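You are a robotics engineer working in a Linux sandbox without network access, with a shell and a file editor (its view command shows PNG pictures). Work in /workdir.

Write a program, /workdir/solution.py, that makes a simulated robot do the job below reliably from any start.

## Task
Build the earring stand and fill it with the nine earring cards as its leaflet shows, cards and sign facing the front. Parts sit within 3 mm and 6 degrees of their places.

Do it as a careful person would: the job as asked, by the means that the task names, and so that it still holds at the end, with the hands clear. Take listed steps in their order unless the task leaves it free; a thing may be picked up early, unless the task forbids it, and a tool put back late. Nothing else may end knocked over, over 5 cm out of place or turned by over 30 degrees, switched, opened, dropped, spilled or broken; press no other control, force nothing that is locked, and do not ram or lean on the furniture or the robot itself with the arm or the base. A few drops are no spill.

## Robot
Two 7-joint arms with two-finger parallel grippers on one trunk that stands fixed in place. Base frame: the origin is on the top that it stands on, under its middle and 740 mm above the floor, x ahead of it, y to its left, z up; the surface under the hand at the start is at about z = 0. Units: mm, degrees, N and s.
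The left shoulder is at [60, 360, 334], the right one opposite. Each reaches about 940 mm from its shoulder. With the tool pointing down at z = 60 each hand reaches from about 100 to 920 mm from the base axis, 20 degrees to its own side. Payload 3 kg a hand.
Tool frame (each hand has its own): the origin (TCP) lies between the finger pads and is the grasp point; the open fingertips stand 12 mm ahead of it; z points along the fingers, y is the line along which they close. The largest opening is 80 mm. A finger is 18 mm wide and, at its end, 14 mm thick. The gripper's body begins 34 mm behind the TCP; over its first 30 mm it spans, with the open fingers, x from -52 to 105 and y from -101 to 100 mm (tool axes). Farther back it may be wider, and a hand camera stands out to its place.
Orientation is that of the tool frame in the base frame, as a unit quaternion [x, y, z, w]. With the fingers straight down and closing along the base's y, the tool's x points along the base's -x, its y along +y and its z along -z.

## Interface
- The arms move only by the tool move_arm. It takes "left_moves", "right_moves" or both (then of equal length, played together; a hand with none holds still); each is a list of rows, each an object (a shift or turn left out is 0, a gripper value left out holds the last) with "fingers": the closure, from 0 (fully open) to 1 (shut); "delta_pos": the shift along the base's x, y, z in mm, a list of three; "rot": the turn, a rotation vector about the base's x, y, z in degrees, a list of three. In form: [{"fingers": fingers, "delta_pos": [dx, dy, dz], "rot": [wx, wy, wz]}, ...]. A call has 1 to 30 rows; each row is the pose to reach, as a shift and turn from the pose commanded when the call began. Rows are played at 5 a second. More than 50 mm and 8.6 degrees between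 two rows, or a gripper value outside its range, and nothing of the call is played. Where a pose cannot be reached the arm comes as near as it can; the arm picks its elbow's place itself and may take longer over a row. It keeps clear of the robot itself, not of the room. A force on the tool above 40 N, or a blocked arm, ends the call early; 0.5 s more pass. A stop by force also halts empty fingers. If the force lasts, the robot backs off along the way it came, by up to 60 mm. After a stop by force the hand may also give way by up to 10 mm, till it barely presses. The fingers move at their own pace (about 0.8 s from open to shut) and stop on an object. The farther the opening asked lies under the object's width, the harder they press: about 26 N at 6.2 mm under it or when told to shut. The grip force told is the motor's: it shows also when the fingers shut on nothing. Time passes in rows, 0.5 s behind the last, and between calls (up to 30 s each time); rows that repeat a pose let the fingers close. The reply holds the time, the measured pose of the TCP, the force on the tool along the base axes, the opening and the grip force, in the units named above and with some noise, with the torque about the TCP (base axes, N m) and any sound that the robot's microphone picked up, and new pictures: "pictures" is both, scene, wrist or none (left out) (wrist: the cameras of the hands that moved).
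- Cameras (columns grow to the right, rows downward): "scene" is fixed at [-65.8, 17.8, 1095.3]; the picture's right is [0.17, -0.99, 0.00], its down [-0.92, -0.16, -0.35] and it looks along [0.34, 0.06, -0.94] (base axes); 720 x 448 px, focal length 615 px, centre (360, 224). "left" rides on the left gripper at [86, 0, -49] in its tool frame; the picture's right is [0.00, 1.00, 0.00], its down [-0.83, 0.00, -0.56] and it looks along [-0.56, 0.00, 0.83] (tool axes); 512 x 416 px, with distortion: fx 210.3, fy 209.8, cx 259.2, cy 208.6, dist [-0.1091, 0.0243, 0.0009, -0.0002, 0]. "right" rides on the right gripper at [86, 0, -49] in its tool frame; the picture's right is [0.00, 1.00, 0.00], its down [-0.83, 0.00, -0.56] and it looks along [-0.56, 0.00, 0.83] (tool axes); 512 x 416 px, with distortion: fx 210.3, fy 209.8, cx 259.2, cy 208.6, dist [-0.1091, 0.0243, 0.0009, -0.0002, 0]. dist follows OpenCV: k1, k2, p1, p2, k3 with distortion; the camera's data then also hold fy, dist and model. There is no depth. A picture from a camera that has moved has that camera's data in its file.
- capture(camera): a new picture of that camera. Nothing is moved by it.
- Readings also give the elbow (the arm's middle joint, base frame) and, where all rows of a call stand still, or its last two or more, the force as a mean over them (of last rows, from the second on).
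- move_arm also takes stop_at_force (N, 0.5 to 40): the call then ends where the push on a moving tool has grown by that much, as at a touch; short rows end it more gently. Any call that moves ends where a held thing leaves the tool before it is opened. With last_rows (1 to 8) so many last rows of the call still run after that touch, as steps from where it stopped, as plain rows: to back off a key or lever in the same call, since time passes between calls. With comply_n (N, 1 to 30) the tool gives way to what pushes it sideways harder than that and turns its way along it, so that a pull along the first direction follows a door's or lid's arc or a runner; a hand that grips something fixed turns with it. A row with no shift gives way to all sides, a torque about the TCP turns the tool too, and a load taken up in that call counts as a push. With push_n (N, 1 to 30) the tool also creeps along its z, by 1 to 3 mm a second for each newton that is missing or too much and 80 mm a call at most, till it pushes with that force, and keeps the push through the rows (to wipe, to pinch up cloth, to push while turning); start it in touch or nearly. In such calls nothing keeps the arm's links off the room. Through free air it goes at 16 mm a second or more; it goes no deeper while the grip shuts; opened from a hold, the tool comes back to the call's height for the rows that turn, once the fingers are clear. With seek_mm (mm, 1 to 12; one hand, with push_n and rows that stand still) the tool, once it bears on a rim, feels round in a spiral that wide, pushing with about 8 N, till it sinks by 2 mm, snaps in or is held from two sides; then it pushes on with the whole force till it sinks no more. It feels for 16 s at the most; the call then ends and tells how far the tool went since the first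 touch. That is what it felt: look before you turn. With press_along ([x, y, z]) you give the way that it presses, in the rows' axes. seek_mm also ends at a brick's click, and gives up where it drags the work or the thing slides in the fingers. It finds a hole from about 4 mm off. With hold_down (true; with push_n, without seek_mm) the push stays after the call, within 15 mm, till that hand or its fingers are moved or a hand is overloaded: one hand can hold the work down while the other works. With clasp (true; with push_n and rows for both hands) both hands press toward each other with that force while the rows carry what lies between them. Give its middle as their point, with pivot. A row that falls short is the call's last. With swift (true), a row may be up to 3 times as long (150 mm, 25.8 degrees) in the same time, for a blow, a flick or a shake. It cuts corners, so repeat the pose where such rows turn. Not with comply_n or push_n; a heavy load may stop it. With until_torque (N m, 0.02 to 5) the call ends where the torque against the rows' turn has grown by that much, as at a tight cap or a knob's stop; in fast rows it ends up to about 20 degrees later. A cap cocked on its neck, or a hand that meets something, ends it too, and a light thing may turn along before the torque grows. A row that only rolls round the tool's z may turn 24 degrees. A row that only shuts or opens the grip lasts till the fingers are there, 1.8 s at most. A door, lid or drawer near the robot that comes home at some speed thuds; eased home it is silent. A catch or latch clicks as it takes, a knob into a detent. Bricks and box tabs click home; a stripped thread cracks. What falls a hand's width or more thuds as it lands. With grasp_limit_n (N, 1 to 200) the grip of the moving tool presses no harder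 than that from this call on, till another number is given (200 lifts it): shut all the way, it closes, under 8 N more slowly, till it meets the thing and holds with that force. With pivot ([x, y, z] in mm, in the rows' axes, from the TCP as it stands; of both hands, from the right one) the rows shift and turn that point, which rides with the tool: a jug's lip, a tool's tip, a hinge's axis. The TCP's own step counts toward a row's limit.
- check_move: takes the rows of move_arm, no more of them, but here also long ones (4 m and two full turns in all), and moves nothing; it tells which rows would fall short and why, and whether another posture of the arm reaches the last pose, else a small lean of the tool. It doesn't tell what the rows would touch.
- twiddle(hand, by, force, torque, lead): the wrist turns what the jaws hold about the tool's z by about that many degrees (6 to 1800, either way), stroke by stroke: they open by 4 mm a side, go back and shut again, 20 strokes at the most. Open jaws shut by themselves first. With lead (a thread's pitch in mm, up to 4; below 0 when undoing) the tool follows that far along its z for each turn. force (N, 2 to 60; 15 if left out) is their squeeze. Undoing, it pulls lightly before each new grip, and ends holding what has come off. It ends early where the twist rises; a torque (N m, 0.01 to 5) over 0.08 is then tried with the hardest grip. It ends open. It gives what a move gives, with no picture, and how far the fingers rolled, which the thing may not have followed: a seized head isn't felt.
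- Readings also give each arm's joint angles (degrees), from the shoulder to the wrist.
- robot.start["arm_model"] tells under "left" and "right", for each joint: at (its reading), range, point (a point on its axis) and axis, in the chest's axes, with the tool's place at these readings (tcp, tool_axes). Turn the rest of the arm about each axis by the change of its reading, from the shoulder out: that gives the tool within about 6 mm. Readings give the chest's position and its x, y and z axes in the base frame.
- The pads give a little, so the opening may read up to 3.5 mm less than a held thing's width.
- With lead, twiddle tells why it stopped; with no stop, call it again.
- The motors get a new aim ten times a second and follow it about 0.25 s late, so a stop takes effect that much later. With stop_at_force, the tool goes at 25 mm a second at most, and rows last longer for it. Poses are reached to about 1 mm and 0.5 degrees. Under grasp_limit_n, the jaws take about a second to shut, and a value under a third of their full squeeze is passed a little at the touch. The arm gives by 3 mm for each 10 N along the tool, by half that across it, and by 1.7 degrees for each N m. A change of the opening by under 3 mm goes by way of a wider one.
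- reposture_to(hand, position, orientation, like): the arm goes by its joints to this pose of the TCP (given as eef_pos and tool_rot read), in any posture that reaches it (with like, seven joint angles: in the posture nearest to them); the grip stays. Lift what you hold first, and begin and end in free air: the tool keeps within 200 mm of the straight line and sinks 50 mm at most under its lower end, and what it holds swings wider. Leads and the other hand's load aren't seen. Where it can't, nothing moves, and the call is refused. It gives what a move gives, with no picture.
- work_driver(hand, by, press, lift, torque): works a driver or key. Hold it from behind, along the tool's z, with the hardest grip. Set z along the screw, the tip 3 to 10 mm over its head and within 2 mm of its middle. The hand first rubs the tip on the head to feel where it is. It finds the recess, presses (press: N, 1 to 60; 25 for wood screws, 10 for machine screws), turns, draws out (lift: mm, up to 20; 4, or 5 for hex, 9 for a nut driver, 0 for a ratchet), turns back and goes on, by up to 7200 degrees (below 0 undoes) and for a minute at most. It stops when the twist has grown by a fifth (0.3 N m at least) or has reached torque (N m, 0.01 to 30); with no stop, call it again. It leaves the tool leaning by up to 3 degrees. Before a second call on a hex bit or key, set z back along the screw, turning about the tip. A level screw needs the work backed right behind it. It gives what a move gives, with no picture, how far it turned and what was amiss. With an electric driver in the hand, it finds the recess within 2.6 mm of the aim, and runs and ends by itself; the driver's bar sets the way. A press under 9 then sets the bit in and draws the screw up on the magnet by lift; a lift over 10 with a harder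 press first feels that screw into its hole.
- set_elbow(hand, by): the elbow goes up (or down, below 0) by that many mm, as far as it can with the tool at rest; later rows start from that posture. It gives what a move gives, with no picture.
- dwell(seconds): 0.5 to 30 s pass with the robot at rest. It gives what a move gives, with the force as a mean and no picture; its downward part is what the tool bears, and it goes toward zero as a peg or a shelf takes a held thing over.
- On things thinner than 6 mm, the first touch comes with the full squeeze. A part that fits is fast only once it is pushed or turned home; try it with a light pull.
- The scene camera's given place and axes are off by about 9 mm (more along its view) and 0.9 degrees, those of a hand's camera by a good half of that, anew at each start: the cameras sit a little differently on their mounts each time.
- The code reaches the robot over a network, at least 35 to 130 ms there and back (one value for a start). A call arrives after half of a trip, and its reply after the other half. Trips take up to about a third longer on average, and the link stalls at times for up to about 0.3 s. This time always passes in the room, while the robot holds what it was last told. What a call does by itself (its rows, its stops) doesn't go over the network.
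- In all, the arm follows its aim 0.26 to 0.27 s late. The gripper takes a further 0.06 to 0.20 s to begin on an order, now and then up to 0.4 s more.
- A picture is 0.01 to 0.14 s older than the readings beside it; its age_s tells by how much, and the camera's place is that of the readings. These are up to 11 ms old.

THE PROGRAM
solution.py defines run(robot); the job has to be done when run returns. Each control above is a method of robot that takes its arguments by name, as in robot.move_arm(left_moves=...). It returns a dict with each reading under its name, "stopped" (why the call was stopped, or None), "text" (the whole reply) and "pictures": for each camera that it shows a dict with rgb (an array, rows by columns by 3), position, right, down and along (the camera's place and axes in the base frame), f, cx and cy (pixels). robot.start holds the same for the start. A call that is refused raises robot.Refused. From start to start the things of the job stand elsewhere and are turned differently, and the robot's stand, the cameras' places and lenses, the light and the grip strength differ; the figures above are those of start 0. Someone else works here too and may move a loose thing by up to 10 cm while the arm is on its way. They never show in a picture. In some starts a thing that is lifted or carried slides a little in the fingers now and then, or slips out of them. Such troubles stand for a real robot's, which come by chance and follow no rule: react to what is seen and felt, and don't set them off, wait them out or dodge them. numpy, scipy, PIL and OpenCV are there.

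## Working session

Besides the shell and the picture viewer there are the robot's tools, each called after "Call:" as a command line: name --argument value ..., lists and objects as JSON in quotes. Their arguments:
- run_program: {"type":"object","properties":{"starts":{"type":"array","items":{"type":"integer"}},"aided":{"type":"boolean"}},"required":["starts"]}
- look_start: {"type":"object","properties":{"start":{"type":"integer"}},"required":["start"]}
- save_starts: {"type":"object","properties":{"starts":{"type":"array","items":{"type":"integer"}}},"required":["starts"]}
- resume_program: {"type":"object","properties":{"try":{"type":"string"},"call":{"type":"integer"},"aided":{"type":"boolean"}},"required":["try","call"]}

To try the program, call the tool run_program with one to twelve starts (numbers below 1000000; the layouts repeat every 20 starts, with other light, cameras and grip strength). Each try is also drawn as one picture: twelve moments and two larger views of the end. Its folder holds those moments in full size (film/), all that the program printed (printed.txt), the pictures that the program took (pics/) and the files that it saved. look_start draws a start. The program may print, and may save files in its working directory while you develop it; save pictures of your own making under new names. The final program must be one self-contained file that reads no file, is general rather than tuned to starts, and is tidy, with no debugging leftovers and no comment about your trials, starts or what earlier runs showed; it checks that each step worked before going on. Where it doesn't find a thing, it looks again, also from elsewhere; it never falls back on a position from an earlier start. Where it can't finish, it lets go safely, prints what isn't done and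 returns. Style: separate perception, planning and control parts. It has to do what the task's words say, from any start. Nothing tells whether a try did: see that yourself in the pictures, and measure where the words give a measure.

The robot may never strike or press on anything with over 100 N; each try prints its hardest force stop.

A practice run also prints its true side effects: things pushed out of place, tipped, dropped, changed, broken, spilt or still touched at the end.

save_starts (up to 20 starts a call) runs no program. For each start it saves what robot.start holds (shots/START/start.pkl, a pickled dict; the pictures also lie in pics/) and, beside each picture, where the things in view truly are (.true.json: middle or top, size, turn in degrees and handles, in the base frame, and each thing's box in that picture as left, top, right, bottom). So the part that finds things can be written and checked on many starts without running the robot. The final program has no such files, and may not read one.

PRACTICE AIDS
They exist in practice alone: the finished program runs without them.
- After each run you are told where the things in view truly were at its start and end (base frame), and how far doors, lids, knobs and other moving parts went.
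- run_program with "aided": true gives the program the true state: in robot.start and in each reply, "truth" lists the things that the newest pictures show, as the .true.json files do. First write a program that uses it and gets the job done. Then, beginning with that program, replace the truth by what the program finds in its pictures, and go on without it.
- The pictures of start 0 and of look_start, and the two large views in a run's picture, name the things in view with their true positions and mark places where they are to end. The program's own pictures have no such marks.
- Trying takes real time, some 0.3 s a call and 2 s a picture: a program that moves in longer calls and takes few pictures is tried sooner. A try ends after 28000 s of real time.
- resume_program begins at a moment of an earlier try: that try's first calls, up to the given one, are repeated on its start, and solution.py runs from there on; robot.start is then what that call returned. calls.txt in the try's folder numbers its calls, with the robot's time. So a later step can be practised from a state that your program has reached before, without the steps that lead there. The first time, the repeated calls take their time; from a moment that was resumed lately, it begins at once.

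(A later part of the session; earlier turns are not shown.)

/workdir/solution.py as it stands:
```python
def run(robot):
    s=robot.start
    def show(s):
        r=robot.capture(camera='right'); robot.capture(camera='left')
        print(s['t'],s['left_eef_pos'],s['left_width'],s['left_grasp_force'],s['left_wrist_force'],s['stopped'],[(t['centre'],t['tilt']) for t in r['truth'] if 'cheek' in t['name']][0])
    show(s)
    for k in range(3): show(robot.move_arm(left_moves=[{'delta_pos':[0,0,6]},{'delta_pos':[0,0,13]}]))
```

```bash
cd /workdir; ls; ls dev dev/src; wc -l dev/src/*.py; cat dev/build.sh; cat dev/ed.py
```

```text
dev
pics
runs
shots
solution.py
start0
view
dev:
build.sh
cal0.py
cal1.py
cal6.pkl
cal_cam.npy
cal_eef.npy
cal_mix.npy
dlib.py
ed.py
ev.py
fr.py
gaps.py
layouts.py
mont.py
o2.py
ortho.py
py
sol.py
src
t1.py
t2.py
t3.py
t4.py
t5.py
t6.py
t7.py
x_debug.py
x_job.py
x_one.py
x_survey.py
x_tmp.py
xlib.py

dev/src:
00_geometry.py
10_shapes.py
20_views.py
21_fit.py
22_find.py
30_kinematics.py
31_routes.py
32_transfers.py
40_control.py
50_survey.py
51_build.py
  176 dev/src/00_geometry.py
  153 dev/src/10_shapes.py
   81 dev/src/20_views.py
  207 dev/src/21_fit.py
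  174 dev/src/22_find.py
  150 dev/src/30_kinematics.py
  165 dev/src/31_routes.py
  179 dev/src/32_transfers.py
  151 dev/src/40_control.py
  105 dev/src/50_survey.py
  143 dev/src/51_build.py
 1684 total
#!/bin/bash
# build.sh            -> solution.py (final form) and dev/sol.py (importable copy)
# build.sh EXTRA.py.. -> the same with development extras appended to solution.py
cd /workdir
python3 - "$@" <<'PY'
import sys,glob
t="\n\n".join(open(f).read().rstrip("\n")+"\n" for f in sorted(glob.glob('dev/src/*.py')))
open('dev/sol.py','w').write(t)
if sys.argv[1:]!=['lib']:
    open('solution.py','w').write(t+"".join("\n\n"+open(f).read() for f in sys.argv[1:]))
PY
def sub(f,*pairs):
    import glob
    f,=glob.glob('/workdir/dev/src/'+f+'*'); s=open(f).read()
    for a,b in zip(pairs[::2],pairs[1::2]):
        assert s.count(a)==1,(f,s.count(a),a); s=s.replace(a,b)
    open(f,'w').write(s)
```

```bash
cd /workdir; cat dev/src/00*.py dev/src/10*.py
```

```text
"""Builds the earring stand and fills it with its nine cards, as the leaflet shows.

The file has five parts: geometry, the shapes of the kit and of the robot, perception, planning and control.
The job at the end ties them together. Lengths are in mm, angles in degrees, poses are 4 x 4 matrices.
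"""
import heapq
import itertools
from dataclasses import dataclass, field, replace

import cv2
import numpy as np
from scipy.spatial.transform import Rotation

HANDS = ("left", "right")
OTHER = {"left": "right", "right": "left"}
UP = np.array([0.0, 0.0, 1.0])


class Trouble(Exception):
    """A step did not work out."""


class Slipped(Trouble):
    """A part has left the fingers."""

    def __init__(self, part):
        super().__init__(f"the {part.name} slipped out of the fingers")
        self.part = part


# ======================================================================================================
# Geometry
# ======================================================================================================

def pose_of(position, rotation=None):
    pose = np.eye(4)
    pose[:3, 3] = position
    if rotation is not None:
        pose[:3, :3] = rotation
    return pose


def shift(x=0.0, y=0.0, z=0.0):
    return pose_of((x, y, z))


def turn(x=0.0, y=0.0, z=0.0):
    return pose_of((0, 0, 0), cv2.Rodrigues(np.radians([float(x), y, z]))[0])


def motion(six):
    """The pose for a shift and a rotation vector."""
    return shift(*six[:3]) @ turn(*six[3:])


def six_of(pose):
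    return np.r_[pose[:3, 3], Rotation.from_matrix(pose[:3, :3]).as_rotvec(degrees=True)]


def inverse(pose):
    return pose_of(-pose[:3, :3].T @ pose[:3, 3], pose[:3, :3].T)


def carry(pose, points):
    return np.asarray(points) @ pose[:3, :3].T + pose[:3, 3]


def apart(a, b):
    """The distance and the angle between two poses."""
    six = six_of(inverse(a) @ b)
    return length(six[:3]), length(six[3:])


def between(a, b, share):
    """The pose at that share of the straight way from a to b."""
    return a @ motion(six_of(inverse(a) @ b) * share)


def spun(pose, degrees):
    """The pose turned about the upright through its origin."""
    return pose_of(pose[:3, 3], turn(z=degrees)[:3, :3] @ pose[:3, :3])


def heading(pose):
    return np.degrees(np.arctan2(pose[1, 0], pose[0, 0]))


def dot(a, b):
    return np.einsum("...i,...i->...", a, b)


def length(vectors):
    return np.sqrt(dot(vectors, vectors))


def unit(vectors):
    return vectors / np.maximum(length(vectors), 1e-9)[..., None]


@dataclass
class Solids:
    """Turned boxes: middles, axes (as columns), half sizes and a radius added all round. A ball has no size."""
    middle: np.ndarray
    axes: np.ndarray
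    half: np.ndarray
    radius: np.ndarray

    @staticmethod
    def boxes(spans):
        """From rows of (x from, x to, y from, y to, z from, z to)."""
        spans = np.array(spans, float).reshape(-1, 3, 2)
        return Solids(spans.mean(2), np.tile(np.eye(3), (len(spans), 1, 1)), np.abs(np.diff(spans)[..., 0]) / 2,
                      np.zeros(len(spans)))

    @staticmethod
    def balls(rows):
        """From rows of (x, y, z, radius)."""
        rows = np.reshape(rows, (-1, 4))
        return Solids.boxes(np.repeat(rows[:, :3], 2, axis=1)).grown(rows[:, 3])

    @staticmethod
    def join(groups):
        groups = [vars(group).values() for group in (Solids.boxes([]), *groups)]
        return Solids(*map(np.concatenate, zip(*groups)))

    def at(self, poses):
        """These solids at one pose, or at each of several poses."""
        poses = np.reshape(poses, (-1, 1, 4, 4))
        middle = (poses[..., :3, :3] @ self.middle[..., None])[..., 0] + poses[..., :3, 3]
        return Solids(middle.reshape(-1, 3), (poses[..., :3, :3] @ self.axes).reshape(-1, 3, 3),
                      np.tile(self.half, (len(poses), 1)), np.tile(self.radius, len(poses)))

    def grown(self, margin):
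        return replace(self, radius=self.radius + margin)

    def distances(self, points):
        """From each point (rows) to each solid (columns)."""
        local = np.tensordot(points, self.axes, (1, 1)) - np.einsum("bi,bij->bj", self.middle, self.axes)
        return length(np.maximum(np.abs(local) - self.half, 0)) - self.radius

    def gaps(self, others, enough):
        """For each solid the least gap to the others (below 0: the overlap), or `enough` if it is wider."""
        gaps = np.full(len(self.middle), float(enough))
        rough = others.distances(self.middle) - (length(self.half) + self.radius)[:, None]
        i, j = np.nonzero(rough < enough)
        a, b = self.half[i], others.half[j]
        rot = self.axes[i].transpose(0, 2, 1) @ others.axes[j]
        t = np.einsum("ni,nij->nj", others.middle[j] - self.middle[i], self.axes[i])
        size = np.abs(rot)
        gap = np.maximum(np.abs(t) - a - dot(size, b[:, None]),
                         np.abs(np.einsum("ni,nij->nj", t, rot)) - b - np.einsum("ni,nij->nj", a, size)).max(1)
        for (m, m1, m2), (n, n1, n2) in itertools.product(((0, 1, 2), (1, 2, 0), (2, 0, 1)), repeat=2):
            sine = np.hypot(rot[:, m1, n], rot[:, m2, n])
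            across = (np.abs(t[:, m2] * rot[:, m1, n] - t[:, m1] * rot[:, m2, n])
                      - a[:, m1] * size[:, m2, n] - a[:, m2] * size[:, m1, n]
                      - b[:, n1] * size[:, m, n2] - b[:, n2] * size[:, m, n1])
            gap = np.where(sine > 0.05, np.maximum(gap, across / np.maximum(sine, 0.05)), gap)
        gap = np.maximum(gap, length(np.maximum(np.abs(t) - a, 0)) - length(b))
        np.minimum.at(gaps, i, np.maximum(gap - self.radius[i] - others.radius[j], rough[i, j]))
        return gaps

    def hide(self, eye, points):
        """Which of the points lie behind a solid, seen from the eye."""
        hidden = np.zeros(len(points), bool)
        rays = points - eye
        offset = self.middle - eye
        reach = length(self.half) + self.radius
        along = unit(rays) @ offset.T
        i, j = np.nonzero((dot(offset, offset) - along ** 2 < reach ** 2) & (along > -reach))
        origin = np.einsum("bi,bij->bj", -offset, self.axes)[j]
        ray = np.einsum("ni,nij->nj", rays[i], self.axes[j])
        ray[np.abs(ray) < 1e-9] = 1e-9
        middle, spread = -origin / ray, (self.half + self.radius[:, None])[j] / np.abs(ray)
        enter, leave = (middle - spread).max(1, initial=0), (middle + spread).min(1, initial=1)
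        hidden[i[enter < leave]] = True
        return hidden
# ======================================================================================================
# Shapes. A part's origin is the middle of its foot; on the finished stand its x points to the back.
# ======================================================================================================

@dataclass
class Edges:
    """Points on convex edges, each with the edge's direction and the normals and widths of its two faces."""
    point: np.ndarray
    along: np.ndarray
    normals: np.ndarray
    widths: np.ndarray


def box_edges(span, sign):
    """The edges of a box (sign 1), or of a hollow (sign -1) that opens in any of its faces."""
    span, axes = np.reshape(span, (3, 2)).astype(float), np.eye(3)
    size = span[:, 1] - span[:, 0]
    for k, end_i, end_j in itertools.product(range(3), (0, 1), (0, 1)):
        i, j = (k + 1) % 3, (k + 2) % 3
        first, second = axes[i] * (2 * end_i - 1), axes[j] * (2 * end_j - 1)
        faces = ([((first, second), (size[j], size[i]))] if sign > 0 else
                 [((first, -second), (6.0, size[i])), ((-first, second), (size[j], 6.0))])
        count = int(2.2 * np.sqrt(max(size[k] - 4, 0)))
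        for place in span[k, 0] + 1.5 + (size[k] - 3) * (np.arange(count) + 0.5) / max(count, 1):
            point = axes[k] * place + axes[i] * span[i, end_i] + axes[j] * span[j, end_j]
            yield from ((point, axes[k], normals, widths) for normals, widths in faces)


def radial(degrees):
    return turn(z=degrees)[:3, 0]


def hole_edges(middle, radius):
    for angle in range(0, 360, 24):
        yield middle + radius * radial(angle), radial(angle + 90), (UP, -radial(angle)), (6.0, 12.0)


def rod_edges(radius, height):
    for angle in range(0, 360, 15):
        out = radial(angle)
        for z in np.linspace(3, height - 3, 30):
            yield radius * out + z * UP, UP, (radial(angle - 7.5), radial(angle + 7.5)), (45.0, 45.0)
        for z, normal in ((0.0, -UP), (height, UP)):
            yield (radius - 0.7) * out + z * UP, radial(angle + 90), (normal, out), (2 * radius, height)


class Shape:
    """A kind of thing: boxes, less hollows, of one material. Further edges and solids may be added."""

    def __init__(self, material, boxes, hollows=(), edges=()):
        self.material, self.marks = material, np.zeros((0, 3))
        self.solids = self.core = Solids.boxes(boxes)
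        self.hollows = Solids.boxes(hollows)
        spans = np.reshape(boxes, (-1, 3, 2))
        self.low, self.high = spans[..., 0].min(0), spans[..., 1].max(0)
        self.middle = (self.low + self.high) / 2
        self.corners = np.array(list(itertools.product(*zip(self.low, self.high))), float)
        rows = [row for span in boxes for row in box_edges(span, 1)]
        rows += [row for span in hollows for row in box_edges(span, -1)]
        self.edges = Edges(*map(np.array, zip(*self.convex(rows), *edges)))
        inner = np.random.default_rng(0).uniform(0.1, 0.9, (200, 3)) * (self.high - self.low) + self.low
        self.inner = inner[self.holds(inner)][:100]

    def holds(self, points):
        return ((self.core.distances(points) <= 0).any(1)) & ~(self.hollows.distances(points) <= 0).any(1)

    def convex(self, rows):
        point, _, normals, _ = map(np.array, zip(*rows))
        full = [self.holds(point + 0.1 * (a * normals[:, 0] + b * normals[:, 1])) for a in (-1, 1) for b in (-1, 1)]
        return itertools.compress(rows, full[0] & ~np.any(full[1:], axis=0))


def rod_shape(material, radius, height):
    shape = Shape(material, [(-radius, radius, -radius, radius, 0, height)])
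    shape.edges = Edges(*map(np.array, zip(*rod_edges(radius, height))))
    shape.core = Solids.boxes([])
    return shape


def marked(shape, half_width, bottom, top):
    """The shape with a field on its front in which it bears earrings or lettering."""
    shape.marks = np.array(list(itertools.product(shape.low[:1], np.linspace(-half_width, half_width, 15),
                                                  np.linspace(bottom, top, 9))))
    return shape


def card_shape(material):
    shape = marked(Shape(material, [(-0.75, 0.75, -25, 25, 0, 66)]), 18, 21, 40)
    shape.solids = Solids.join([shape.core, EARRINGS])
    shape.inner = shape.inner[EARRINGS.distances(shape.inner)[:, 0] > 2]
    return shape


SIDES = (1, -1)
STEPS = ((-47, 52), (0, 86), (47, 120))
CARD_PITCH = 59
CARD_AT_REST = shift(0.4) @ turn(y=-4.2)
EARRINGS = Solids.boxes([(-4.5, 0, -20, 20, 19, 49)])

BASE = Shape("walnut", [(-85, 85, -115, 115, 0, 26)],
             [(-59.2, 42.2, 97 * side - 3.45, 97 * side + 3.45, 6, 26) for side in SIDES],
             [row for side in SIDES for row in hole_edges((70, 60 * side, 26), 6.3)])
CHEEK = Shape("birch", [(-50, 50, -3, 3, 0, 20), (-63.5, -24.7, -3, 3, 20, 52), (-24.7, 22.3, -3, 3, 20, 86),
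                        (22.3, 63.5, -3, 3, 20, 120)], [(x - 9.5, x + 9.5, -3, 3, z - 8, z) for x, z in STEPS])
RAIL = Shape("walnut", [(-9, 9, -112, 112, 0, 19)],
             [(-9, 9, 97 * side - 3.75, 97 * side + 3.75, 0, 5) for side in SIDES]
             + [(-2.7, 2.7, CARD_PITCH * k - 27, CARD_PITCH * k + 27, 9, 19) for k in (-1, 0, 1)])
POST = rod_shape("birch", 6, 212)
SIGN = marked(Shape("birch", [(-11, 11, -80, 80, 0, 36)]), 68, 9, 27)
CARDS = {"hoop": card_shape("black"), "drop": card_shape("kraft"), "daisy": card_shape("white")}
HOLDER = Shape("grey", [(-95, 95, -40, 40, 0, 26)])
RACK = Shape("grey", [(-61.5, 61.5, -94.3, 94.3, 0, 17)])
LEAFLET = Shape("white", [(-2, 150, -227, 227, 0, 315)])
LEAFLET_LEAN = 28

HAND = Solids.boxes([(-20, 20, -95, 95, -45, -35), (-24, 24, -102, 102, -82, -45), (-33, 33, -102, 102, -125, -82),
                     (-53, -20, -19, 19, -82, -45)])
CAMERA = Solids.boxes([(72, 111, -22, 22, -84, -46), (25, 80, -12, 12, -101, -68)])
FINGERTIP = 12.0
WIDEST = 80.0


def fixtures(wall):
    """The table, the camera's mast, the wall ahead, and the bound that the arms keep to on the right."""
    return Solids.boxes([(-500, 1500, -2000, 2000, -100, 0), (-70, 45, -45, 45, 0, 1200),
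                         (wall, 1500, -2000, 2000, 0, 2000), (-500, 1500, -1500, -835, 0, 2000)])


def finger_solids(opening):
    spans = ((0, 14, -7, FINGERTIP), (6, 21, -15, -7), (12, 27, -36, -15))
    return Solids.boxes([(-10, 10, side * (opening / 2 + inner), side * (opening / 2 + outer), back, front)
                         for side in SIDES for inner, outer, back, front in spans])


def hand_solids(opening):
    return Solids.join([HAND, CAMERA, finger_solids(opening)])


@dataclass(eq=False)
class Thing:
    """Something in the room. `carrier` is the block or the base that it stands in, and moves with."""
    name: str
    shape: Shape
    pose: np.ndarray
    carrier: "Thing" = None

    @property
    def middle(self):
        return carry(self.pose, self.shape.middle)


def solids_of(things):
    return Solids.join(thing.shape.solids.at(thing.pose) for thing in things)
```

```bash
cd /workdir; cat dev/src/20*.py dev/src/21*.py
```

```text
# ======================================================================================================
# Perception
# ======================================================================================================

GIVEN_MOUNT = shift(86, 0, -49.3) @ turn(z=90) @ turn(x=-34.23)

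# A tone is a colour told against the table's, in logarithms: lightness, warmth and greenness.
# Each material has a spread, and a tone in the light and one in the shade.
TO_TONE = np.array([[1 / 3, 1 / 3, 1 / 3], [1, 0, -1], [-0.5, 1, -0.5]], np.float32)
MATERIALS = {
    "table": ((0.22, 0.06, 0.03), (-0.05, 0.01, 0.0), (-0.45, 0.03, 0.0)),
    "walnut": ((0.30, 0.11, 0.03), (-0.80, 0.64, -0.035), (-1.40, 0.47, -0.04)),
    "birch": ((0.30, 0.12, 0.03), (-0.15, 0.64, 0.04), (-0.75, 0.53, 0.025)),
    "grey": ((0.30, 0.07, 0.035), (-0.85, 0.20, -0.015), (-1.40, 0.17, -0.02)),
    "black": ((0.30, 0.10, 0.045), (-1.35, 0.23, -0.01), (-1.85, 0.25, -0.01)),
    "kraft": ((0.30, 0.14, 0.035), (-0.50, 0.68, 0.03), (-1.15, 0.66, 0.02)),
    "white": ((0.30, 0.08, 0.03), (0.10, 0.29, 0.0), (-0.55, 0.30, 0.0)),
}


def likeness(tones, material):
    """Near 1 where a tone may be that material's, near 0 where not."""
    spread, *means = np.float32(MATERIALS[material])
    lit, shaded = ((tones - mean) / spread for mean in means)
    return 1 / (1 + (np.minimum(dot(lit, lit), dot(shaded, shaded)) / 2.5) ** 3)


@dataclass(eq=False)
class View:
    """A picture of a hand camera. All views of one camera share its mount, which is refined in place;
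    `slack` takes up what is left of this view's pose error, and `cover` is the robot as it stood."""
    picture: dict
    tool: np.ndarray
    mount: np.ndarray
    cover: Solids
    slack: np.ndarray = field(default_factory=shift)

    def __post_init__(self):
        logs = np.log(self.picture["rgb"][::4, ::4].reshape(-1, 3) + np.float32(10))
        blueness = logs[:, 2] - logs[:, 0]
        self.table_colour = np.median(logs[blueness > np.percentile(blueness, 97) - 0.07], axis=0)

    @property
    def pose(self):
        return self.tool @ self.mount @ self.slack

    def pixels(self, points):
        """Where the points show; far outside the picture if they lie outside the lens's field."""
        lens = self.picture
        local = carry(inverse(self.pose).astype(points.dtype), points)
        depth = np.maximum(local[..., 2], 1e-3)
        x, y = np.clip(local[..., 0] / depth, -3, 3), np.clip(local[..., 1] / depth, -3, 3)
        k1, k2, p1, p2, k3 = map(float, lens["dist"])
        r = x * x + y * y
        gain = 1 + r * (k1 + r * (k2 + r * k3))
        u = (x * gain + 2 * p1 * x * y + p2 * (r + 2 * x * x)) * lens["f"] + lens["cx"] - 0.5
        v = (y * gain + 2 * p2 * x * y + p1 * (r + 2 * y * y)) * lens["fy"] + lens["cy"] - 0.5
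        return np.stack([np.where(r < 4, u, -999), v], -1)

    def frames(self, pixels, border=6):
        rows, columns = self.picture["rgb"].shape[:2]
        return np.all((pixels > border) & (pixels < (columns - 1 - border, rows - 1 - border)), axis=-1)

    def shows(self, points, cover):
        """Which points lie in the picture and are hidden neither by the robot nor by the cover."""
        shown = self.frames(self.pixels(points))
        shown[shown] = ~Solids.join([self.cover.grown(2.5), cover]).hide(self.pose[:3, 3], points[shown])
        return shown

    def colours(self, pixels, method=cv2.INTER_LINEAR):
        if not pixels.size:
            return np.zeros(pixels.shape[:-1] + (3,), np.float32)
        grid = pixels.reshape(len(pixels), -1, 2).astype(np.float32)
        colours = cv2.remap(self.picture["rgb"].astype(np.float32), grid, None, method, borderMode=cv2.BORDER_REPLICATE)
        return np.maximum(colours, 0).reshape(pixels.shape[:-1] + (3,))

    def tones_of(self, colours):
        return (np.log(colours + 10) - self.table_colour) @ TO_TONE.T

    def tones(self, points):
        return self.tones_of(self.colours(self.pixels(points)))
class Outline:
    """The points of a thing's edges that a view shows. On a rim the thing ends; `out` points away from it."""

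    def __init__(self, thing, view, things):
        edges, eye = thing.shape.edges, carry(inverse(thing.pose), view.pose[:3, 3])
        rays = unit(eye - edges.point)
        facing = dot(edges.normals, rays[:, None])
        breadths = np.abs(facing) * edges.widths
        rim = (facing.max(1) > 0) & (facing.min(1) <= 0)
        crease = ((facing.min(1) > 0) & (dot(edges.normals[:, 0], edges.normals[:, 1]) < 0.5)
                  & (breadths.min(1) * view.picture["f"] > 3 * length(eye - edges.point)))
        keep = np.flatnonzero(rim | crease)
        keep = keep[~thing.shape.core.hide(eye, edges.point[keep] + 0.05 * edges.normals[keep].sum(1))]
        cover = solids_of(other for other in things if other is not thing).grown(1.5)
        keep = keep[view.shows(carry(thing.pose, edges.point[keep]), cover)]
        out = unit(np.cross(edges.along[keep], rays[keep]))
        out *= np.where(dot(out, edges.normals[keep].sum(1)) < 0, -1, 1)[:, None]
        self.thing, self.view = thing, view
        self.rim, self.breadth = rim[keep], breadths[keep].sum(1)
        self.local = edges.point[keep], edges.along[keep], out
        self.update()

    def update(self):
        """Follows a small change of the thing's or the view's pose."""
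        point, along, out = self.local
        rotation = self.thing.pose[:3, :3]
        self.point, self.out = carry(self.thing.pose, point), out @ rotation.T
        self.pixel, ahead, outside = self.view.pixels(self.point + 0.1 * np.array([0 * out, along @ rotation.T, self.out]))
        self.tangent = unit(ahead - self.pixel)
        across = outside - self.pixel
        across -= self.tangent * dot(across, self.tangent)[:, None]
        self.normal, self.scale = unit(across), np.maximum(length(across) / 0.1, 0.05)

    def measure(self, reach):
        """Looks up to `reach` pixels to both sides for the picture's edge: its place and how much it counts."""
        steps = np.arange(-reach - 1.5, reach + 1.6, 0.5)
        lines = self.pixel[:, None] + self.normal[:, None] * steps[:, None]
        strips = lines[:, None] + np.array([-1.0, 0, 1])[:, None, None] * self.tangent[:, None, None]
        profile = self.view.colours(strips, cv2.INTER_CUBIC).mean(1)
        slope = length((profile[:, 3:] - profile[:, :-3]) @ TO_TONE.T * (1.7, 1.5, 1.5))
        steps = steps[2:-3] + 0.25
        before, here, after = slope[:, :-2], slope[:, 1:-1], slope[:, 2:]
        peaks = np.sqrt(here) * (here >= before) * (here > after) * np.exp(-0.5 * (steps / reach) ** 2)
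        own = likeness(self.view.tones_of(profile[self.rim]), self.thing.shape.material)
        peaks[self.rim] *= 1 + 0.7 * (own[:, :-5] - own[:, 5:])
        best = np.arange(len(peaks)), peaks.argmax(1)
        bend = np.maximum(2 * here[best] - before[best] - after[best], 1e-3)
        offset = steps[best[1]] + np.clip(0.25 * (after[best] - before[best]) / bend, -0.25, 0.25)
        self.found = self.pixel + self.normal * offset[:, None]
        self.worth = (peaks[best] > 0) * np.clip((here[best] - 4) / 12, 0, 1)

    def misses(self):
        return dot(self.found - self.pixel, self.normal)

    def slopes(self, frame):
        """How many pixels each point goes outward for a mm or a degree of motion in the frame."""
        push = self.out * self.scale[:, None]
        return np.c_[push @ frame[:3, :3], np.radians(np.cross(self.point - frame[:3, 3], push) @ frame[:3, :3])]


class Freedom:
    """Things that may shift and turn together, in the axes of a frame and by about the given spread."""

    def __init__(self, things, frame, spread):
        self.things, self.frame, self.spread = things, frame, np.maximum(spread, 1e-3)
        self.origins = [inverse(frame) @ thing.pose for thing in things]
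        self.six = np.zeros(6)
        self.covariance = np.diag(self.spread ** 2)

    def set(self, six):
        self.six = six
        for thing, origin in zip(self.things, self.origins):
            thing.pose = self.frame @ motion(six) @ origin

    def doubt(self):
        """The standard deviation of the worst known corner."""
        arms = np.concatenate([carry(origin, t.shape.corners) for t, origin in zip(self.things, self.origins)])
        slopes = [np.c_[np.eye(3), np.radians(np.cross(np.eye(3), arm).T)] for arm in arms]
        return np.sqrt(max(np.trace(slope @ self.covariance @ slope.T) for slope in slopes))


def search(freedom, views, things, random, trials=450):
    """Moves the free things to where their rims part their own colour from another one, trying many poses."""
    best = freedom.six[None]
    for narrowing, pixels in ((1.2, 12.0), (0.5, 8.0), (0.25, 5.0), (0.12, 3.5), (0.06, 2.5)):
        noise = random.normal(0, freedom.spread, (trials, 6))
        single = np.eye(6)[random.choice(6, trials // 3, p=freedom.spread / freedom.spread.sum())]
        noise *= np.r_[np.zeros((len(best), 6)), 1.2 * single, np.full((trials, 6), narrowing)][:trials]
        sixes = np.resize(best, (trials, 6)) + noise
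        turns = freedom.frame[:3, :3] @ Rotation.from_rotvec(sixes[:, 3:], degrees=True).as_matrix()
        shifts = carry(freedom.frame, sixes[:, :3])
        to_frame = inverse(freedom.frame @ motion(freedom.six))
        outlines = [Outline(thing, view, things) for thing in freedom.things for view in views]
        stride = sum(line.rim.sum() for line in outlines) // 160 + 1
        scores = [np.zeros((trials, 1))]
        for line in outlines:
            rim = np.flatnonzero(line.rim)[::stride]
            far = random.uniform(1.2, pixels, len(rim)) / line.scale[rim]
            offsets = np.array([-np.minimum(far, line.breadth[rim] / 2), far])
            probes = carry(to_frame, line.point[rim] + offsets[..., None] * line.out[rim]).reshape(-1, 3)
            tones = line.view.tones((probes @ turns.transpose(0, 2, 1) + shifts[:, None]).astype(np.float32))
            inside, outside = np.split(tones, 2, axis=1)
            contrast = np.minimum(length((inside - outside) * np.float32((2.0, 3.5, 6.0))), 1)
            scores.append((0.15 + 0.85 * likeness(inside, line.thing.shape.material)) * (0.25 + 0.75 * contrast))
        score = np.concatenate(scores, axis=1).mean(1) - 0.002 * np.sum((sixes / freedom.spread) ** 2, axis=1)
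        best = sixes[np.argsort(-score)[:6]]
        freedom.set(best[0])


VIEW_SPREAD = np.array([0.4, 0.4, 0.4, 0.08, 0.08, 0.08])
MOUNT_SPREAD = np.array([6.0, 6.0, 6.0, 0.5, 0.5, 0.5])


def refine(freedoms, views, things, anchors=(), reaches=(3.0, 2.0, 1.5), mounts=()):
    """Fits the free things, the views' slack and the given mounts to the edges in the pictures.
    The anchors stay where they are and so tie the views down."""
    owners = {thing: k for k, freedom in enumerate(freedoms) for thing in freedom.things}
    spreads = np.concatenate([f.spread for f in freedoms] + [VIEW_SPREAD] * len(views) + [MOUNT_SPREAD] * len(mounts))
    for reach in reaches:
        outlines = [Outline(thing, view, things) for thing in (*owners, *anchors) for view in views]
        outlines = [line for line in outlines if len(line.point)]
        for line in outlines:
            line.measure(reach)
        for tolerance in (reach / 2, reach / 3, reach / 4):
            state = np.concatenate([f.six for f in freedoms] + [six_of(view.slack) for view in views]
                                   + [six_of(inverse(GIVEN_MOUNT) @ mount) for mount in mounts])
            matrix, vector = np.diag(spreads ** -2), -state / spreads ** 2
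            for line in outlines:
                line.update()
                camera = -line.slopes(line.view.pose)
                blocks = {len(freedoms) + views.index(line.view): camera}
                blocks.update({len(freedoms) + len(views) + k: camera
                               for k, mount in enumerate(mounts) if mount is line.view.mount})
                if line.thing in owners:
                    freedom = freedoms[owners[line.thing]]
                    blocks[owners[line.thing]] = line.slopes(freedom.frame @ shift(*freedom.six[:3]))
                columns = (6 * np.array(list(blocks))[:, None] + np.arange(6)).ravel()
                slopes, misses = np.hstack(list(blocks.values())), line.misses()
                weighted = slopes.T * line.worth / (1 + (misses / tolerance) ** 2)
                matrix[np.ix_(columns, columns)] += weighted @ slopes
                vector[columns] += weighted @ misses
            covariance = np.linalg.inv(matrix)
            steps = iter((covariance @ vector).reshape(-1, 6))
            for k, freedom in enumerate(freedoms):
                freedom.set(freedom.six + next(steps))
                freedom.covariance = covariance[6 * k:6 * k + 6, 6 * k:6 * k + 6]
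            for view in views:
                view.slack = view.slack @ motion(next(steps))
            for mount in mounts:
                mount[:] = mount @ motion(next(steps))


def agreement(subjects, views, things):
    """From 0 to 1: how well the pictures bear out the subjects' edges and colours."""
    edges, colours = [np.zeros(5)], [np.zeros(2)]
    for thing, view in itertools.product(subjects, views):
        line = Outline(thing, view, things)
        line.measure(2.0)
        inside = line.point - line.out * np.minimum(2.5 / line.scale, line.breadth / 2)[:, None]
        own = np.minimum(0.4 + 2 * likeness(view.tones(inside), thing.shape.material), 1)
        edges.append((own * np.minimum(2 * line.worth, 1) * (np.abs(line.misses()) < 1.5))[line.rim])
        inner = carry(thing.pose, thing.shape.inner)
        inner = inner[view.shows(inner, solids_of(other for other in things if other is not thing))]
        colours.append(likeness(view.tones(inner), thing.shape.material))
    return min(np.concatenate(edges).mean(), 1.3 * np.concatenate(colours).mean())


def marked_share(thing, views, things, yaw):
    """How much of the field on its front (yaw 0) or back (yaw 180) has another colour, or None if it isn't seen."""
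    pose = thing.pose @ turn(z=yaw)
    points, cover = carry(pose, thing.shape.marks), solids_of(other for other in things if other is not thing)
    foreign = total = 0.0
    for view in views:
        ray = view.pose[:3, 3] - thing.middle
        weight = max(-dot(unit(ray), pose[:3, 0]) - 0.2, 0) * 200 / length(ray)
        own = likeness(view.tones(points[view.shows(points, cover)]), thing.shape.material)
        foreign, total = foreign + weight * np.sum(own < 0.15), total + weight * len(own)
    return foreign / total if total > 4 else None


FOUND = 0.55


def locate(freedom, views, things, anchors=(), widenings=(1, 1, 1)):
    """Finds the free things near where they are thought to be, and returns the agreement. Each attempt searches
    in the spread times a widening, or not at all if that is 0. Things that aren't found stay where they were."""
    spread, slacks, results = freedom.spread, [view.slack for view in views], []
    for attempt, widening in enumerate(widenings):
        freedom.spread = spread * max(widening, 1)
        if widening:
            search(freedom, views, things, np.random.default_rng(attempt))
        refine([freedom], views, things, anchors)
        agreed = agreement(freedom.things, views, things)
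        results.append((agreed - 0.02 * np.log2(1 + widening), agreed, freedom.six, freedom.covariance,
                        [view.slack for view in views]))
        freedom.set(np.zeros(6))
        for view, slack in zip(views, slacks):
            view.slack = slack
        if agreed > 0.82:
            break
    _, agreed, six, freedom.covariance, slacks = max(results, key=lambda result: result[0])
    freedom.spread = spread
    if agreed > FOUND:
        freedom.set(six)
        for view, slack in zip(views, slacks):
            view.slack = slack
    return agreed
```

```bash
cd /workdir; cat dev/src/22*.py dev/src/30*.py
```

```text
def on_table(shift_by, turn_by):
    """The spread of a thing that stays flat on the table."""
    return np.array([shift_by, shift_by, 0, 0, 0, turn_by], float)


def best_views(views, points, count=3):
    """Those views that show the points largest."""
    sizes = [view.shows(points, Solids.boxes([])).mean() / length(view.pose[:3, 3] - points.mean(0)) for view in views]
    return [views[k] for k in np.argsort(sizes)[::-1][:count] if sizes[k] > 0]


def mean_under(layer, mask):
    """For each cell the layer's mean under the mask, laid with its middle on that cell."""
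    return cv2.filter2D(layer, -1, np.float32(mask / mask.sum()), borderType=cv2.BORDER_CONSTANT)


CLUTTER_HEIGHT = 38.0


class Chart:
    """A stretch of the table as seen from straight above, put together from several views."""
    CELL = 3.0

    def __init__(self, views, low=(60, -1000), high=(820, 1000)):
        self.views = views
        self.grid = np.stack(np.meshgrid(*map(np.arange, low, high, [self.CELL] * 2), [0.0], indexing="ij"), -1)[:, :, 0]

    def layer(self, materials, height, cover=Solids.boxes([]), unseen=0.0):
        """For each cell at that height: how much it looks like one of the materials."""
        points = (self.grid + height * UP).astype(np.float32)
        coarse = points[2::4, 2::4]
        total, weights = 1e-6 * unseen, 1e-6
        for view in self.views:
            rays = view.pose[:3, 3] - coarse
            shown = view.shows(coarse.reshape(-1, 3), cover).reshape(coarse.shape[:2])
            weight = cv2.resize(shown * unit(rays)[..., 2] ** 4 * 300 / length(rays), points.shape[1::-1])
            tones = view.tones(points)
            total = total + weight * np.max([likeness(tones, material) for material in materials], axis=0)
            weights = weights + weight
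        return (total / weights).astype(np.float32)

    def peaks(self, score, yaws, reach, spacing, least):
        """Yields the frames at which a pattern fits, the best first. score(cells) rates the pattern at each cell,
        given the places of the cells round it in the pattern's axes."""
        count = int(reach / self.CELL)
        cells = np.moveaxis(np.mgrid[-count:count + 1, -count:count + 1], 0, -1) * self.CELL
        scores, best = np.zeros((2, *self.grid.shape[:2]))
        for yaw in yaws:
            rating = score(cells @ turn(z=yaw)[:2, :2])
            best[rating > scores] = yaw
            scores = np.maximum(scores, rating)
        while scores.max() > least:
            cell = np.unravel_index(scores.argmax(), scores.shape)
            frame = shift(*self.grid[cell]) @ turn(z=best[cell])
            yield frame
            scores[(np.abs(carry(inverse(frame), self.grid))[..., :2] < spacing).all(-1)] = 0

    def spots(self, shape, attitude=None, floor=0.0):
        """Yields the poses at which the shape may lie in that attitude, the likeliest first."""
        centred = (shift() if attitude is None else attitude) @ shift(*-shape.middle)
        half = np.abs(carry(centred, shape.corners)).max(0)
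        layer = self.layer([shape.material] + ["black"] * (shape is RACK), floor + half[2])
        gap = 3 + 0.5 * half[2]

        def score(cells):
            outside = (np.abs(cells) - half[:2]).max(-1)
            return mean_under(layer, outside < 1) - mean_under(layer, (outside > gap) & (outside < gap + 12))

        for frame in self.peaks(score, range(-90, 90, 4), length(half[:2]) + gap + 15, half[:2] + 12, 0.15):
            yield frame @ shift(z=floor + half[2]) @ centred

    def leaflets(self):
        """White boards that lean back from a straight foot on the table."""
        white, table = self.layer(["white"], 0), self.layer(["table"], 0)
        half, limit = LEAFLET.high[1] - 12, self.far_edge() - 90

        def score(cells):
            along = np.abs(cells[..., 1]) < half
            board, before = along & (np.abs(cells[..., 0] - 20) < 20), along & (np.abs(cells[..., 0] + 12) < 12)
            return (mean_under(white, board) * (1 - mean_under(table, board)) * (1 - mean_under(white, before))
                    * (mean_under(table, before) > 0.45) * (self.grid[..., 0] < limit))

        return [Thing("leaflet", LEAFLET, frame @ turn(y=LEAFLET_LEAN))
                for frame in self.peaks(score, range(-24, 25, 2), half + 20, (200, 2 * half), 0.4)]

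    def clutter(self, known):
        """Low boxes over the small things on the table that are none of the known ones."""
        table = self.layer(["table"], CLUTTER_HEIGHT / 2, known.grown(14), unseen=1.0)
        _, _, blobs, _ = cv2.connectedComponentsWithStats(cv2.medianBlur(np.uint8(table < 0.3), 3))
        corners = [(self.grid[i, j], self.grid[i + rows - 1, j + columns - 1])
                   for j, i, columns, rows, area in blobs[1:] if area > 12 and max(rows, columns) < 60]
        return Solids.boxes([(a[0] - 4, b[0] + 4, a[1] - 4, b[1] + 4, 0, CLUTTER_HEIGHT) for a, b in corners
                             if known.distances([(a + b) / 2]).min() > 30])

    def far_edge(self):
        """How far ahead the table reaches."""
        table = cv2.medianBlur(np.uint8(self.layer(["table"], 0) > 0.4), 7)
        return np.percentile((table * self.grid[..., 0]).max(0)[table.any(0)], 92)


def base_at(pose):
    return [Thing("base", BASE, pose)]


def holder_at(pose):
    block = Thing("parts block", HOLDER, pose)
    return ([block] + [Thing("cheek", CHEEK, pose @ shift(-24, 22 * side, 6), block) for side in SIDES]
            + [Thing("post", POST, pose @ shift(76, 22 * side, 6), block) for side in SIDES])


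def rack_at(pose, views):
    """The card block and its cards, each of the kind that its colour tells."""
    group = [Thing("card block", RACK, pose)]
    for row, column in itertools.product((-1, 0, 1), repeat=2):
        slot = pose @ shift(45 * row, CARD_PITCH * column, 5)
        group.append(Thing("card", CARDS["hoop"], slot @ CARD_AT_REST, group[0]))
    for card in group[1:]:
        points = carry(card.pose, card.shape.inner)
        cover = solids_of(other for other in group if other is not card)
        votes = dict.fromkeys(CARDS, 0.0)
        for view in views:
            tones = view.tones(points[view.shows(points, cover)])
            facing = abs(dot(unit(view.pose[:3, 3] - card.middle), card.pose[:3, 0]))
            for kind, shape in CARDS.items():
                votes[kind] += facing ** 2 * likeness(tones, shape.material).sum()
        kind = max(votes, key=votes.get)
        card.name, card.shape = f"{kind} card", CARDS[kind]
    return group


def overlaps(thing, things):
    others = solids_of(other for other in things if other is not thing)
    return thing.shape.solids.at(thing.pose).gaps(others, 1).min() < -4


def find(build, spots, views, things, yaws=(0,), most=6):
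    """Builds a group of things at each spot in turn. Returns the first that the pictures bear out, or []."""
    for spot in itertools.islice(spots, most):
        results = []
        for yaw in yaws:
            frame = shift(*spot[:2, 3]) @ turn(z=heading(spot))
            group = build(spun(spot, yaw))
            near = best_views(views, carry(group[0].pose, group[0].shape.inner))
            if near:
                results.append((locate(Freedom(group, frame, on_table(8, 5)), near, things + group, widenings=(1, 1)), group))
        agreed, group = max(results, key=lambda result: result[0], default=(0, []))
        if agreed > FOUND and not overlaps(group[0], things):
            return group
    return []


def set_facing(base, views):
    """Turns the base round if that puts its holes and the front ends of its slots where the pictures are dark."""
    def lightness(pose):
        points = carry(pose, [(x, y * side, 26) for x, y in ((68, 60), (72, 60), (-54, 97), (-48, 97)) for side in SIDES])
        return sum(view.tones(points)[:, 0].sum() for view in near)

    near = best_views(views, carry(base.pose, BASE.inner), 4)
    base.pose = min(base.pose, spun(base.pose, 180), key=lightness)


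def calibrate(base, views, mounts):
    """Finds how the cameras sit on the hands, and where the base is, from views of the base."""
    agreeing = []
    for view in best_views(views, carry(base.pose, BASE.inner), len(views)):
        seen = replace(base)
        freedom = Freedom([seen], seen.pose, (9, 9, 7, 0.4, 0.4, 1.5))
        if locate(freedom, [view], []) > 0.6 and freedom.doubt() < 6:
            view.slack = view.slack @ inverse(view.pose) @ base.pose @ inverse(seen.pose) @ view.pose
            agreeing.append(view)
        else:
            view.slack = shift()
    refine([Freedom([base], base.pose, on_table(20, 5))], agreeing, [], mounts=mounts)
    set_facing(base, agreeing)
# ======================================================================================================
# Planning
# ======================================================================================================

UPPER_ARM = np.array([82.5, 0.0, 316.0])
FOREARM = np.array([-82.5, 0.0, 384.0])
WRIST_OFFSET = 88.0
TOOL_LENGTH = 207.0


def spin(axis, degrees):
    """Rotation matrices about y (axis 1) or z (axis 2)."""
    cos, sin = np.cos(np.radians(degrees)), np.sin(np.radians(degrees))
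    i, j = (axis + 1) % 3, (axis + 2) % 3
    matrices = np.zeros((len(degrees), 3, 3))
    matrices[:, axis, axis] = 1
    matrices[:, i, i], matrices[:, i, j], matrices[:, j, i], matrices[:, j, j] = cos, -sin, sin, cos
    return matrices


class Chain:
    """The kinematics of one arm, in terms of its joint readings."""

    def __init__(self, model, chest):
        self.shoulder = np.add(model["point"][0], chest)
        self.signs = np.array([np.sign(model["axis"][0][2]), 1.0] * 4)[:7]
        self.low, self.high = np.array(model["range"], float).T

    def frames(self, joints):
        q = np.reshape(joints, (-1, 7)) * self.signs
        first = spin(2, q[:, 0])
        upper = first @ spin(1, q[:, 1]) @ spin(2, q[:, 2])
        fore = upper @ spin(1, q[:, 3])
        last = fore @ spin(2, q[:, 4]) @ spin(1, q[:, 5])
        elbow = self.shoulder + upper @ UPPER_ARM
        wrist = elbow + fore @ FOREARM
        tool = np.tile(np.eye(4), (len(q), 1, 1))
        tool[:, :3, :3] = last @ spin(2, q[:, 6])
        tool[:, :3, 3] = wrist + last @ (-WRIST_OFFSET, 0, TOOL_LENGTH)
        return first, upper, fore, last, elbow, wrist, tool

    def tools(self, joints):
        return self.frames(joints)[-1]

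    def balls(self, joints):
        """Balls (x, y, z, radius) that fill the moving links, from the shoulder to the flange."""
        first, upper, fore, last, elbow, wrist, _ = self.frames(joints)
        balls = [(self.shoulder + first @ (0, y, 0), 68) for y in (-62, 62)]
        balls += [(self.shoulder + upper @ (0, 0, z), r) for z, r in ((80, 85), (160, 66), (240, 66))]
        balls += [(elbow + upper @ (0, y, 0), 63) for y in (-52, 52)]
        balls += [(wrist + fore @ (0, 0, -z), 64) for z in (300, 220)]
        balls += [(wrist + fore @ (0, 0, -z) + last @ (0, y, 0), 52) for z in (140, 70) for y in (-55, 55)]
        balls += [(wrist + last @ (0, y, 0), 55) for y in (-72, 0, 72)]
        balls += [(wrist + last @ (-WRIST_OFFSET, 0, z), r) for z, r in ((-35, 52), (20, 52), (65, 56))]
        return np.stack([np.c_[middle, np.full(len(middle), radius)] for middle, radius in balls], 1)

    def foot(self):
        """Balls that fill the column under the shoulder."""
        x, y, _ = self.shoulder
        return np.array([(x - 15, y, 20, 95), (x, y, 110, 68), (x, y, 190, 68), (x, y, 260, 80)], float)

    def postures(self, tool):
        """All the postures that reach the pose, for a fine row of angles of the last joint."""
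        q7 = np.arange(self.low[6], self.high[6], 2.0) * self.signs[6]
        last = tool[:3, :3] @ spin(2, -q7)
        reach = tool[:3, 3] - last @ (-WRIST_OFFSET, 0, TOOL_LENGTH) - self.shoulder
        a, b = np.linalg.norm(UPPER_ARM), np.linalg.norm(FOREARM)
        with np.errstate(invalid="ignore"):
            q4 = np.degrees(np.arccos((dot(reach, reach) - a * a - b * b) / (2 * a * b))
                            + np.arcsin(UPPER_ARM[0] / a) - np.arcsin(FOREARM[0] / b))
            in_fore = spin(1, -q4) @ UPPER_ARM + FOREARM
            in_last = np.einsum("nij,ni->nj", last, reach)
            swing = np.degrees(np.arccos(in_fore[:, 2] / np.hypot(in_last[:, 0], in_last[:, 2])))
        found = []
        for side in (1, -1):
            q6 = side * swing - np.degrees(np.arctan2(in_last[:, 0], in_last[:, 2]))
            rolled = np.einsum("nij,nj->ni", spin(1, q6), in_last) * np.sign(in_fore[:, :1])
            q5 = -np.degrees(np.arctan2(rolled[:, 1], rolled[:, 0]))
            upper = last @ spin(1, -q6) @ spin(2, -q5) @ spin(1, -q4)
            for lean in (1, -1):
                q1 = np.degrees(np.arctan2(lean * upper[:, 1, 2], lean * upper[:, 0, 2]))
                q2 = lean * np.degrees(np.arccos(np.clip(upper[:, 2, 2], -1, 1)))
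                q3 = np.degrees(np.arctan2(lean * upper[:, 2, 1], -lean * upper[:, 2, 0]))
                found.append(np.stack([q1, q2, q3, q4, q5, q6, q7], 1) * self.signs)
        found = np.concatenate(found)
        return found[np.all((found > self.low + 1) & (found < self.high - 1), axis=1)]

    def strain(self, joints):
        """How awkward postures are: near the joints' ends, stretched out, or with the elbow far back or aside."""
        room = np.minimum(joints - self.low, self.high - joints)
        room[:, 3] = np.minimum(2 * (self.high[3] - joints[:, 3]), (joints[:, 3] - 35) / 2)
        return (4 * np.sum(np.maximum(1 - room / 20, 0) ** 2, axis=1) + (np.minimum(joints[:, 1] + 55, 0) / 10) ** 2
                + (joints[:, 2] / 80) ** 2 + (joints[:, 4] / 90) ** 2 + ((joints[:, 6] + 45) / 300) ** 2)


@dataclass(eq=False)
class Arm:
    """What is known of one arm. `aim` is the commanded pose, `grip` the pose of the load in the tool frame,
    and `booked` are the postures that it is about to take, which the other arm leaves room for."""
    hand: str
    chain: Chain
    mount: np.ndarray = field(default_factory=GIVEN_MOUNT.copy)
    tool: np.ndarray = None
    aim: np.ndarray = None
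    joints: np.ndarray = None
    opening: float = WIDEST
    load: Thing = None
    grip: np.ndarray = None
    grasp: "Grasp" = None
    booked: tuple = ()

    @property
    def side(self):
        return np.sign(self.chain.shoulder[1])

    @property
    def parked(self):
        """A posture high up at the arm's own side, out of the other arm's way."""
        return np.array([40.0 * self.side * self.chain.signs[0], -40, 0, 122, 0, 98, -30])

    def gripper(self):
        """The hand and its load, in the tool frame."""
        load = [self.load.shape.solids.at(self.grip)] if self.load else []
        return Solids.join([hand_solids(self.opening)] + load)

    def solids(self, joints=None):
        tool = self.tool if joints is None else self.chain.tools(joints)
        links = self.chain.balls(self.joints if joints is None else joints)
        return Solids.join([Solids.balls(links), Solids.balls(self.chain.foot()), hand_solids(self.opening).at(tool)])


@dataclass
class Scene:
    arms: dict
    fixtures: Solids = None
    things: list = field(default_factory=list)

    def partner(self, arm):
        return self.arms[OTHER[arm.hand]]

    def group(self, thing):
        """The thing's carrier with all that it carries."""
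        carrier = thing.carrier or thing
        return [carrier] + [other for other in self.things if other.carrier is carrier]

    def obstacles(self, arm, without=(), partner_parked=False):
        things = [thing for thing in self.things if thing is not arm.load and thing not in without]
        partner = self.partner(arm)
        postures = [partner.parked] if partner_parked else [None, *partner.booked]
        return Solids.join([self.fixtures, solids_of(things), *map(partner.solids, postures)])
```

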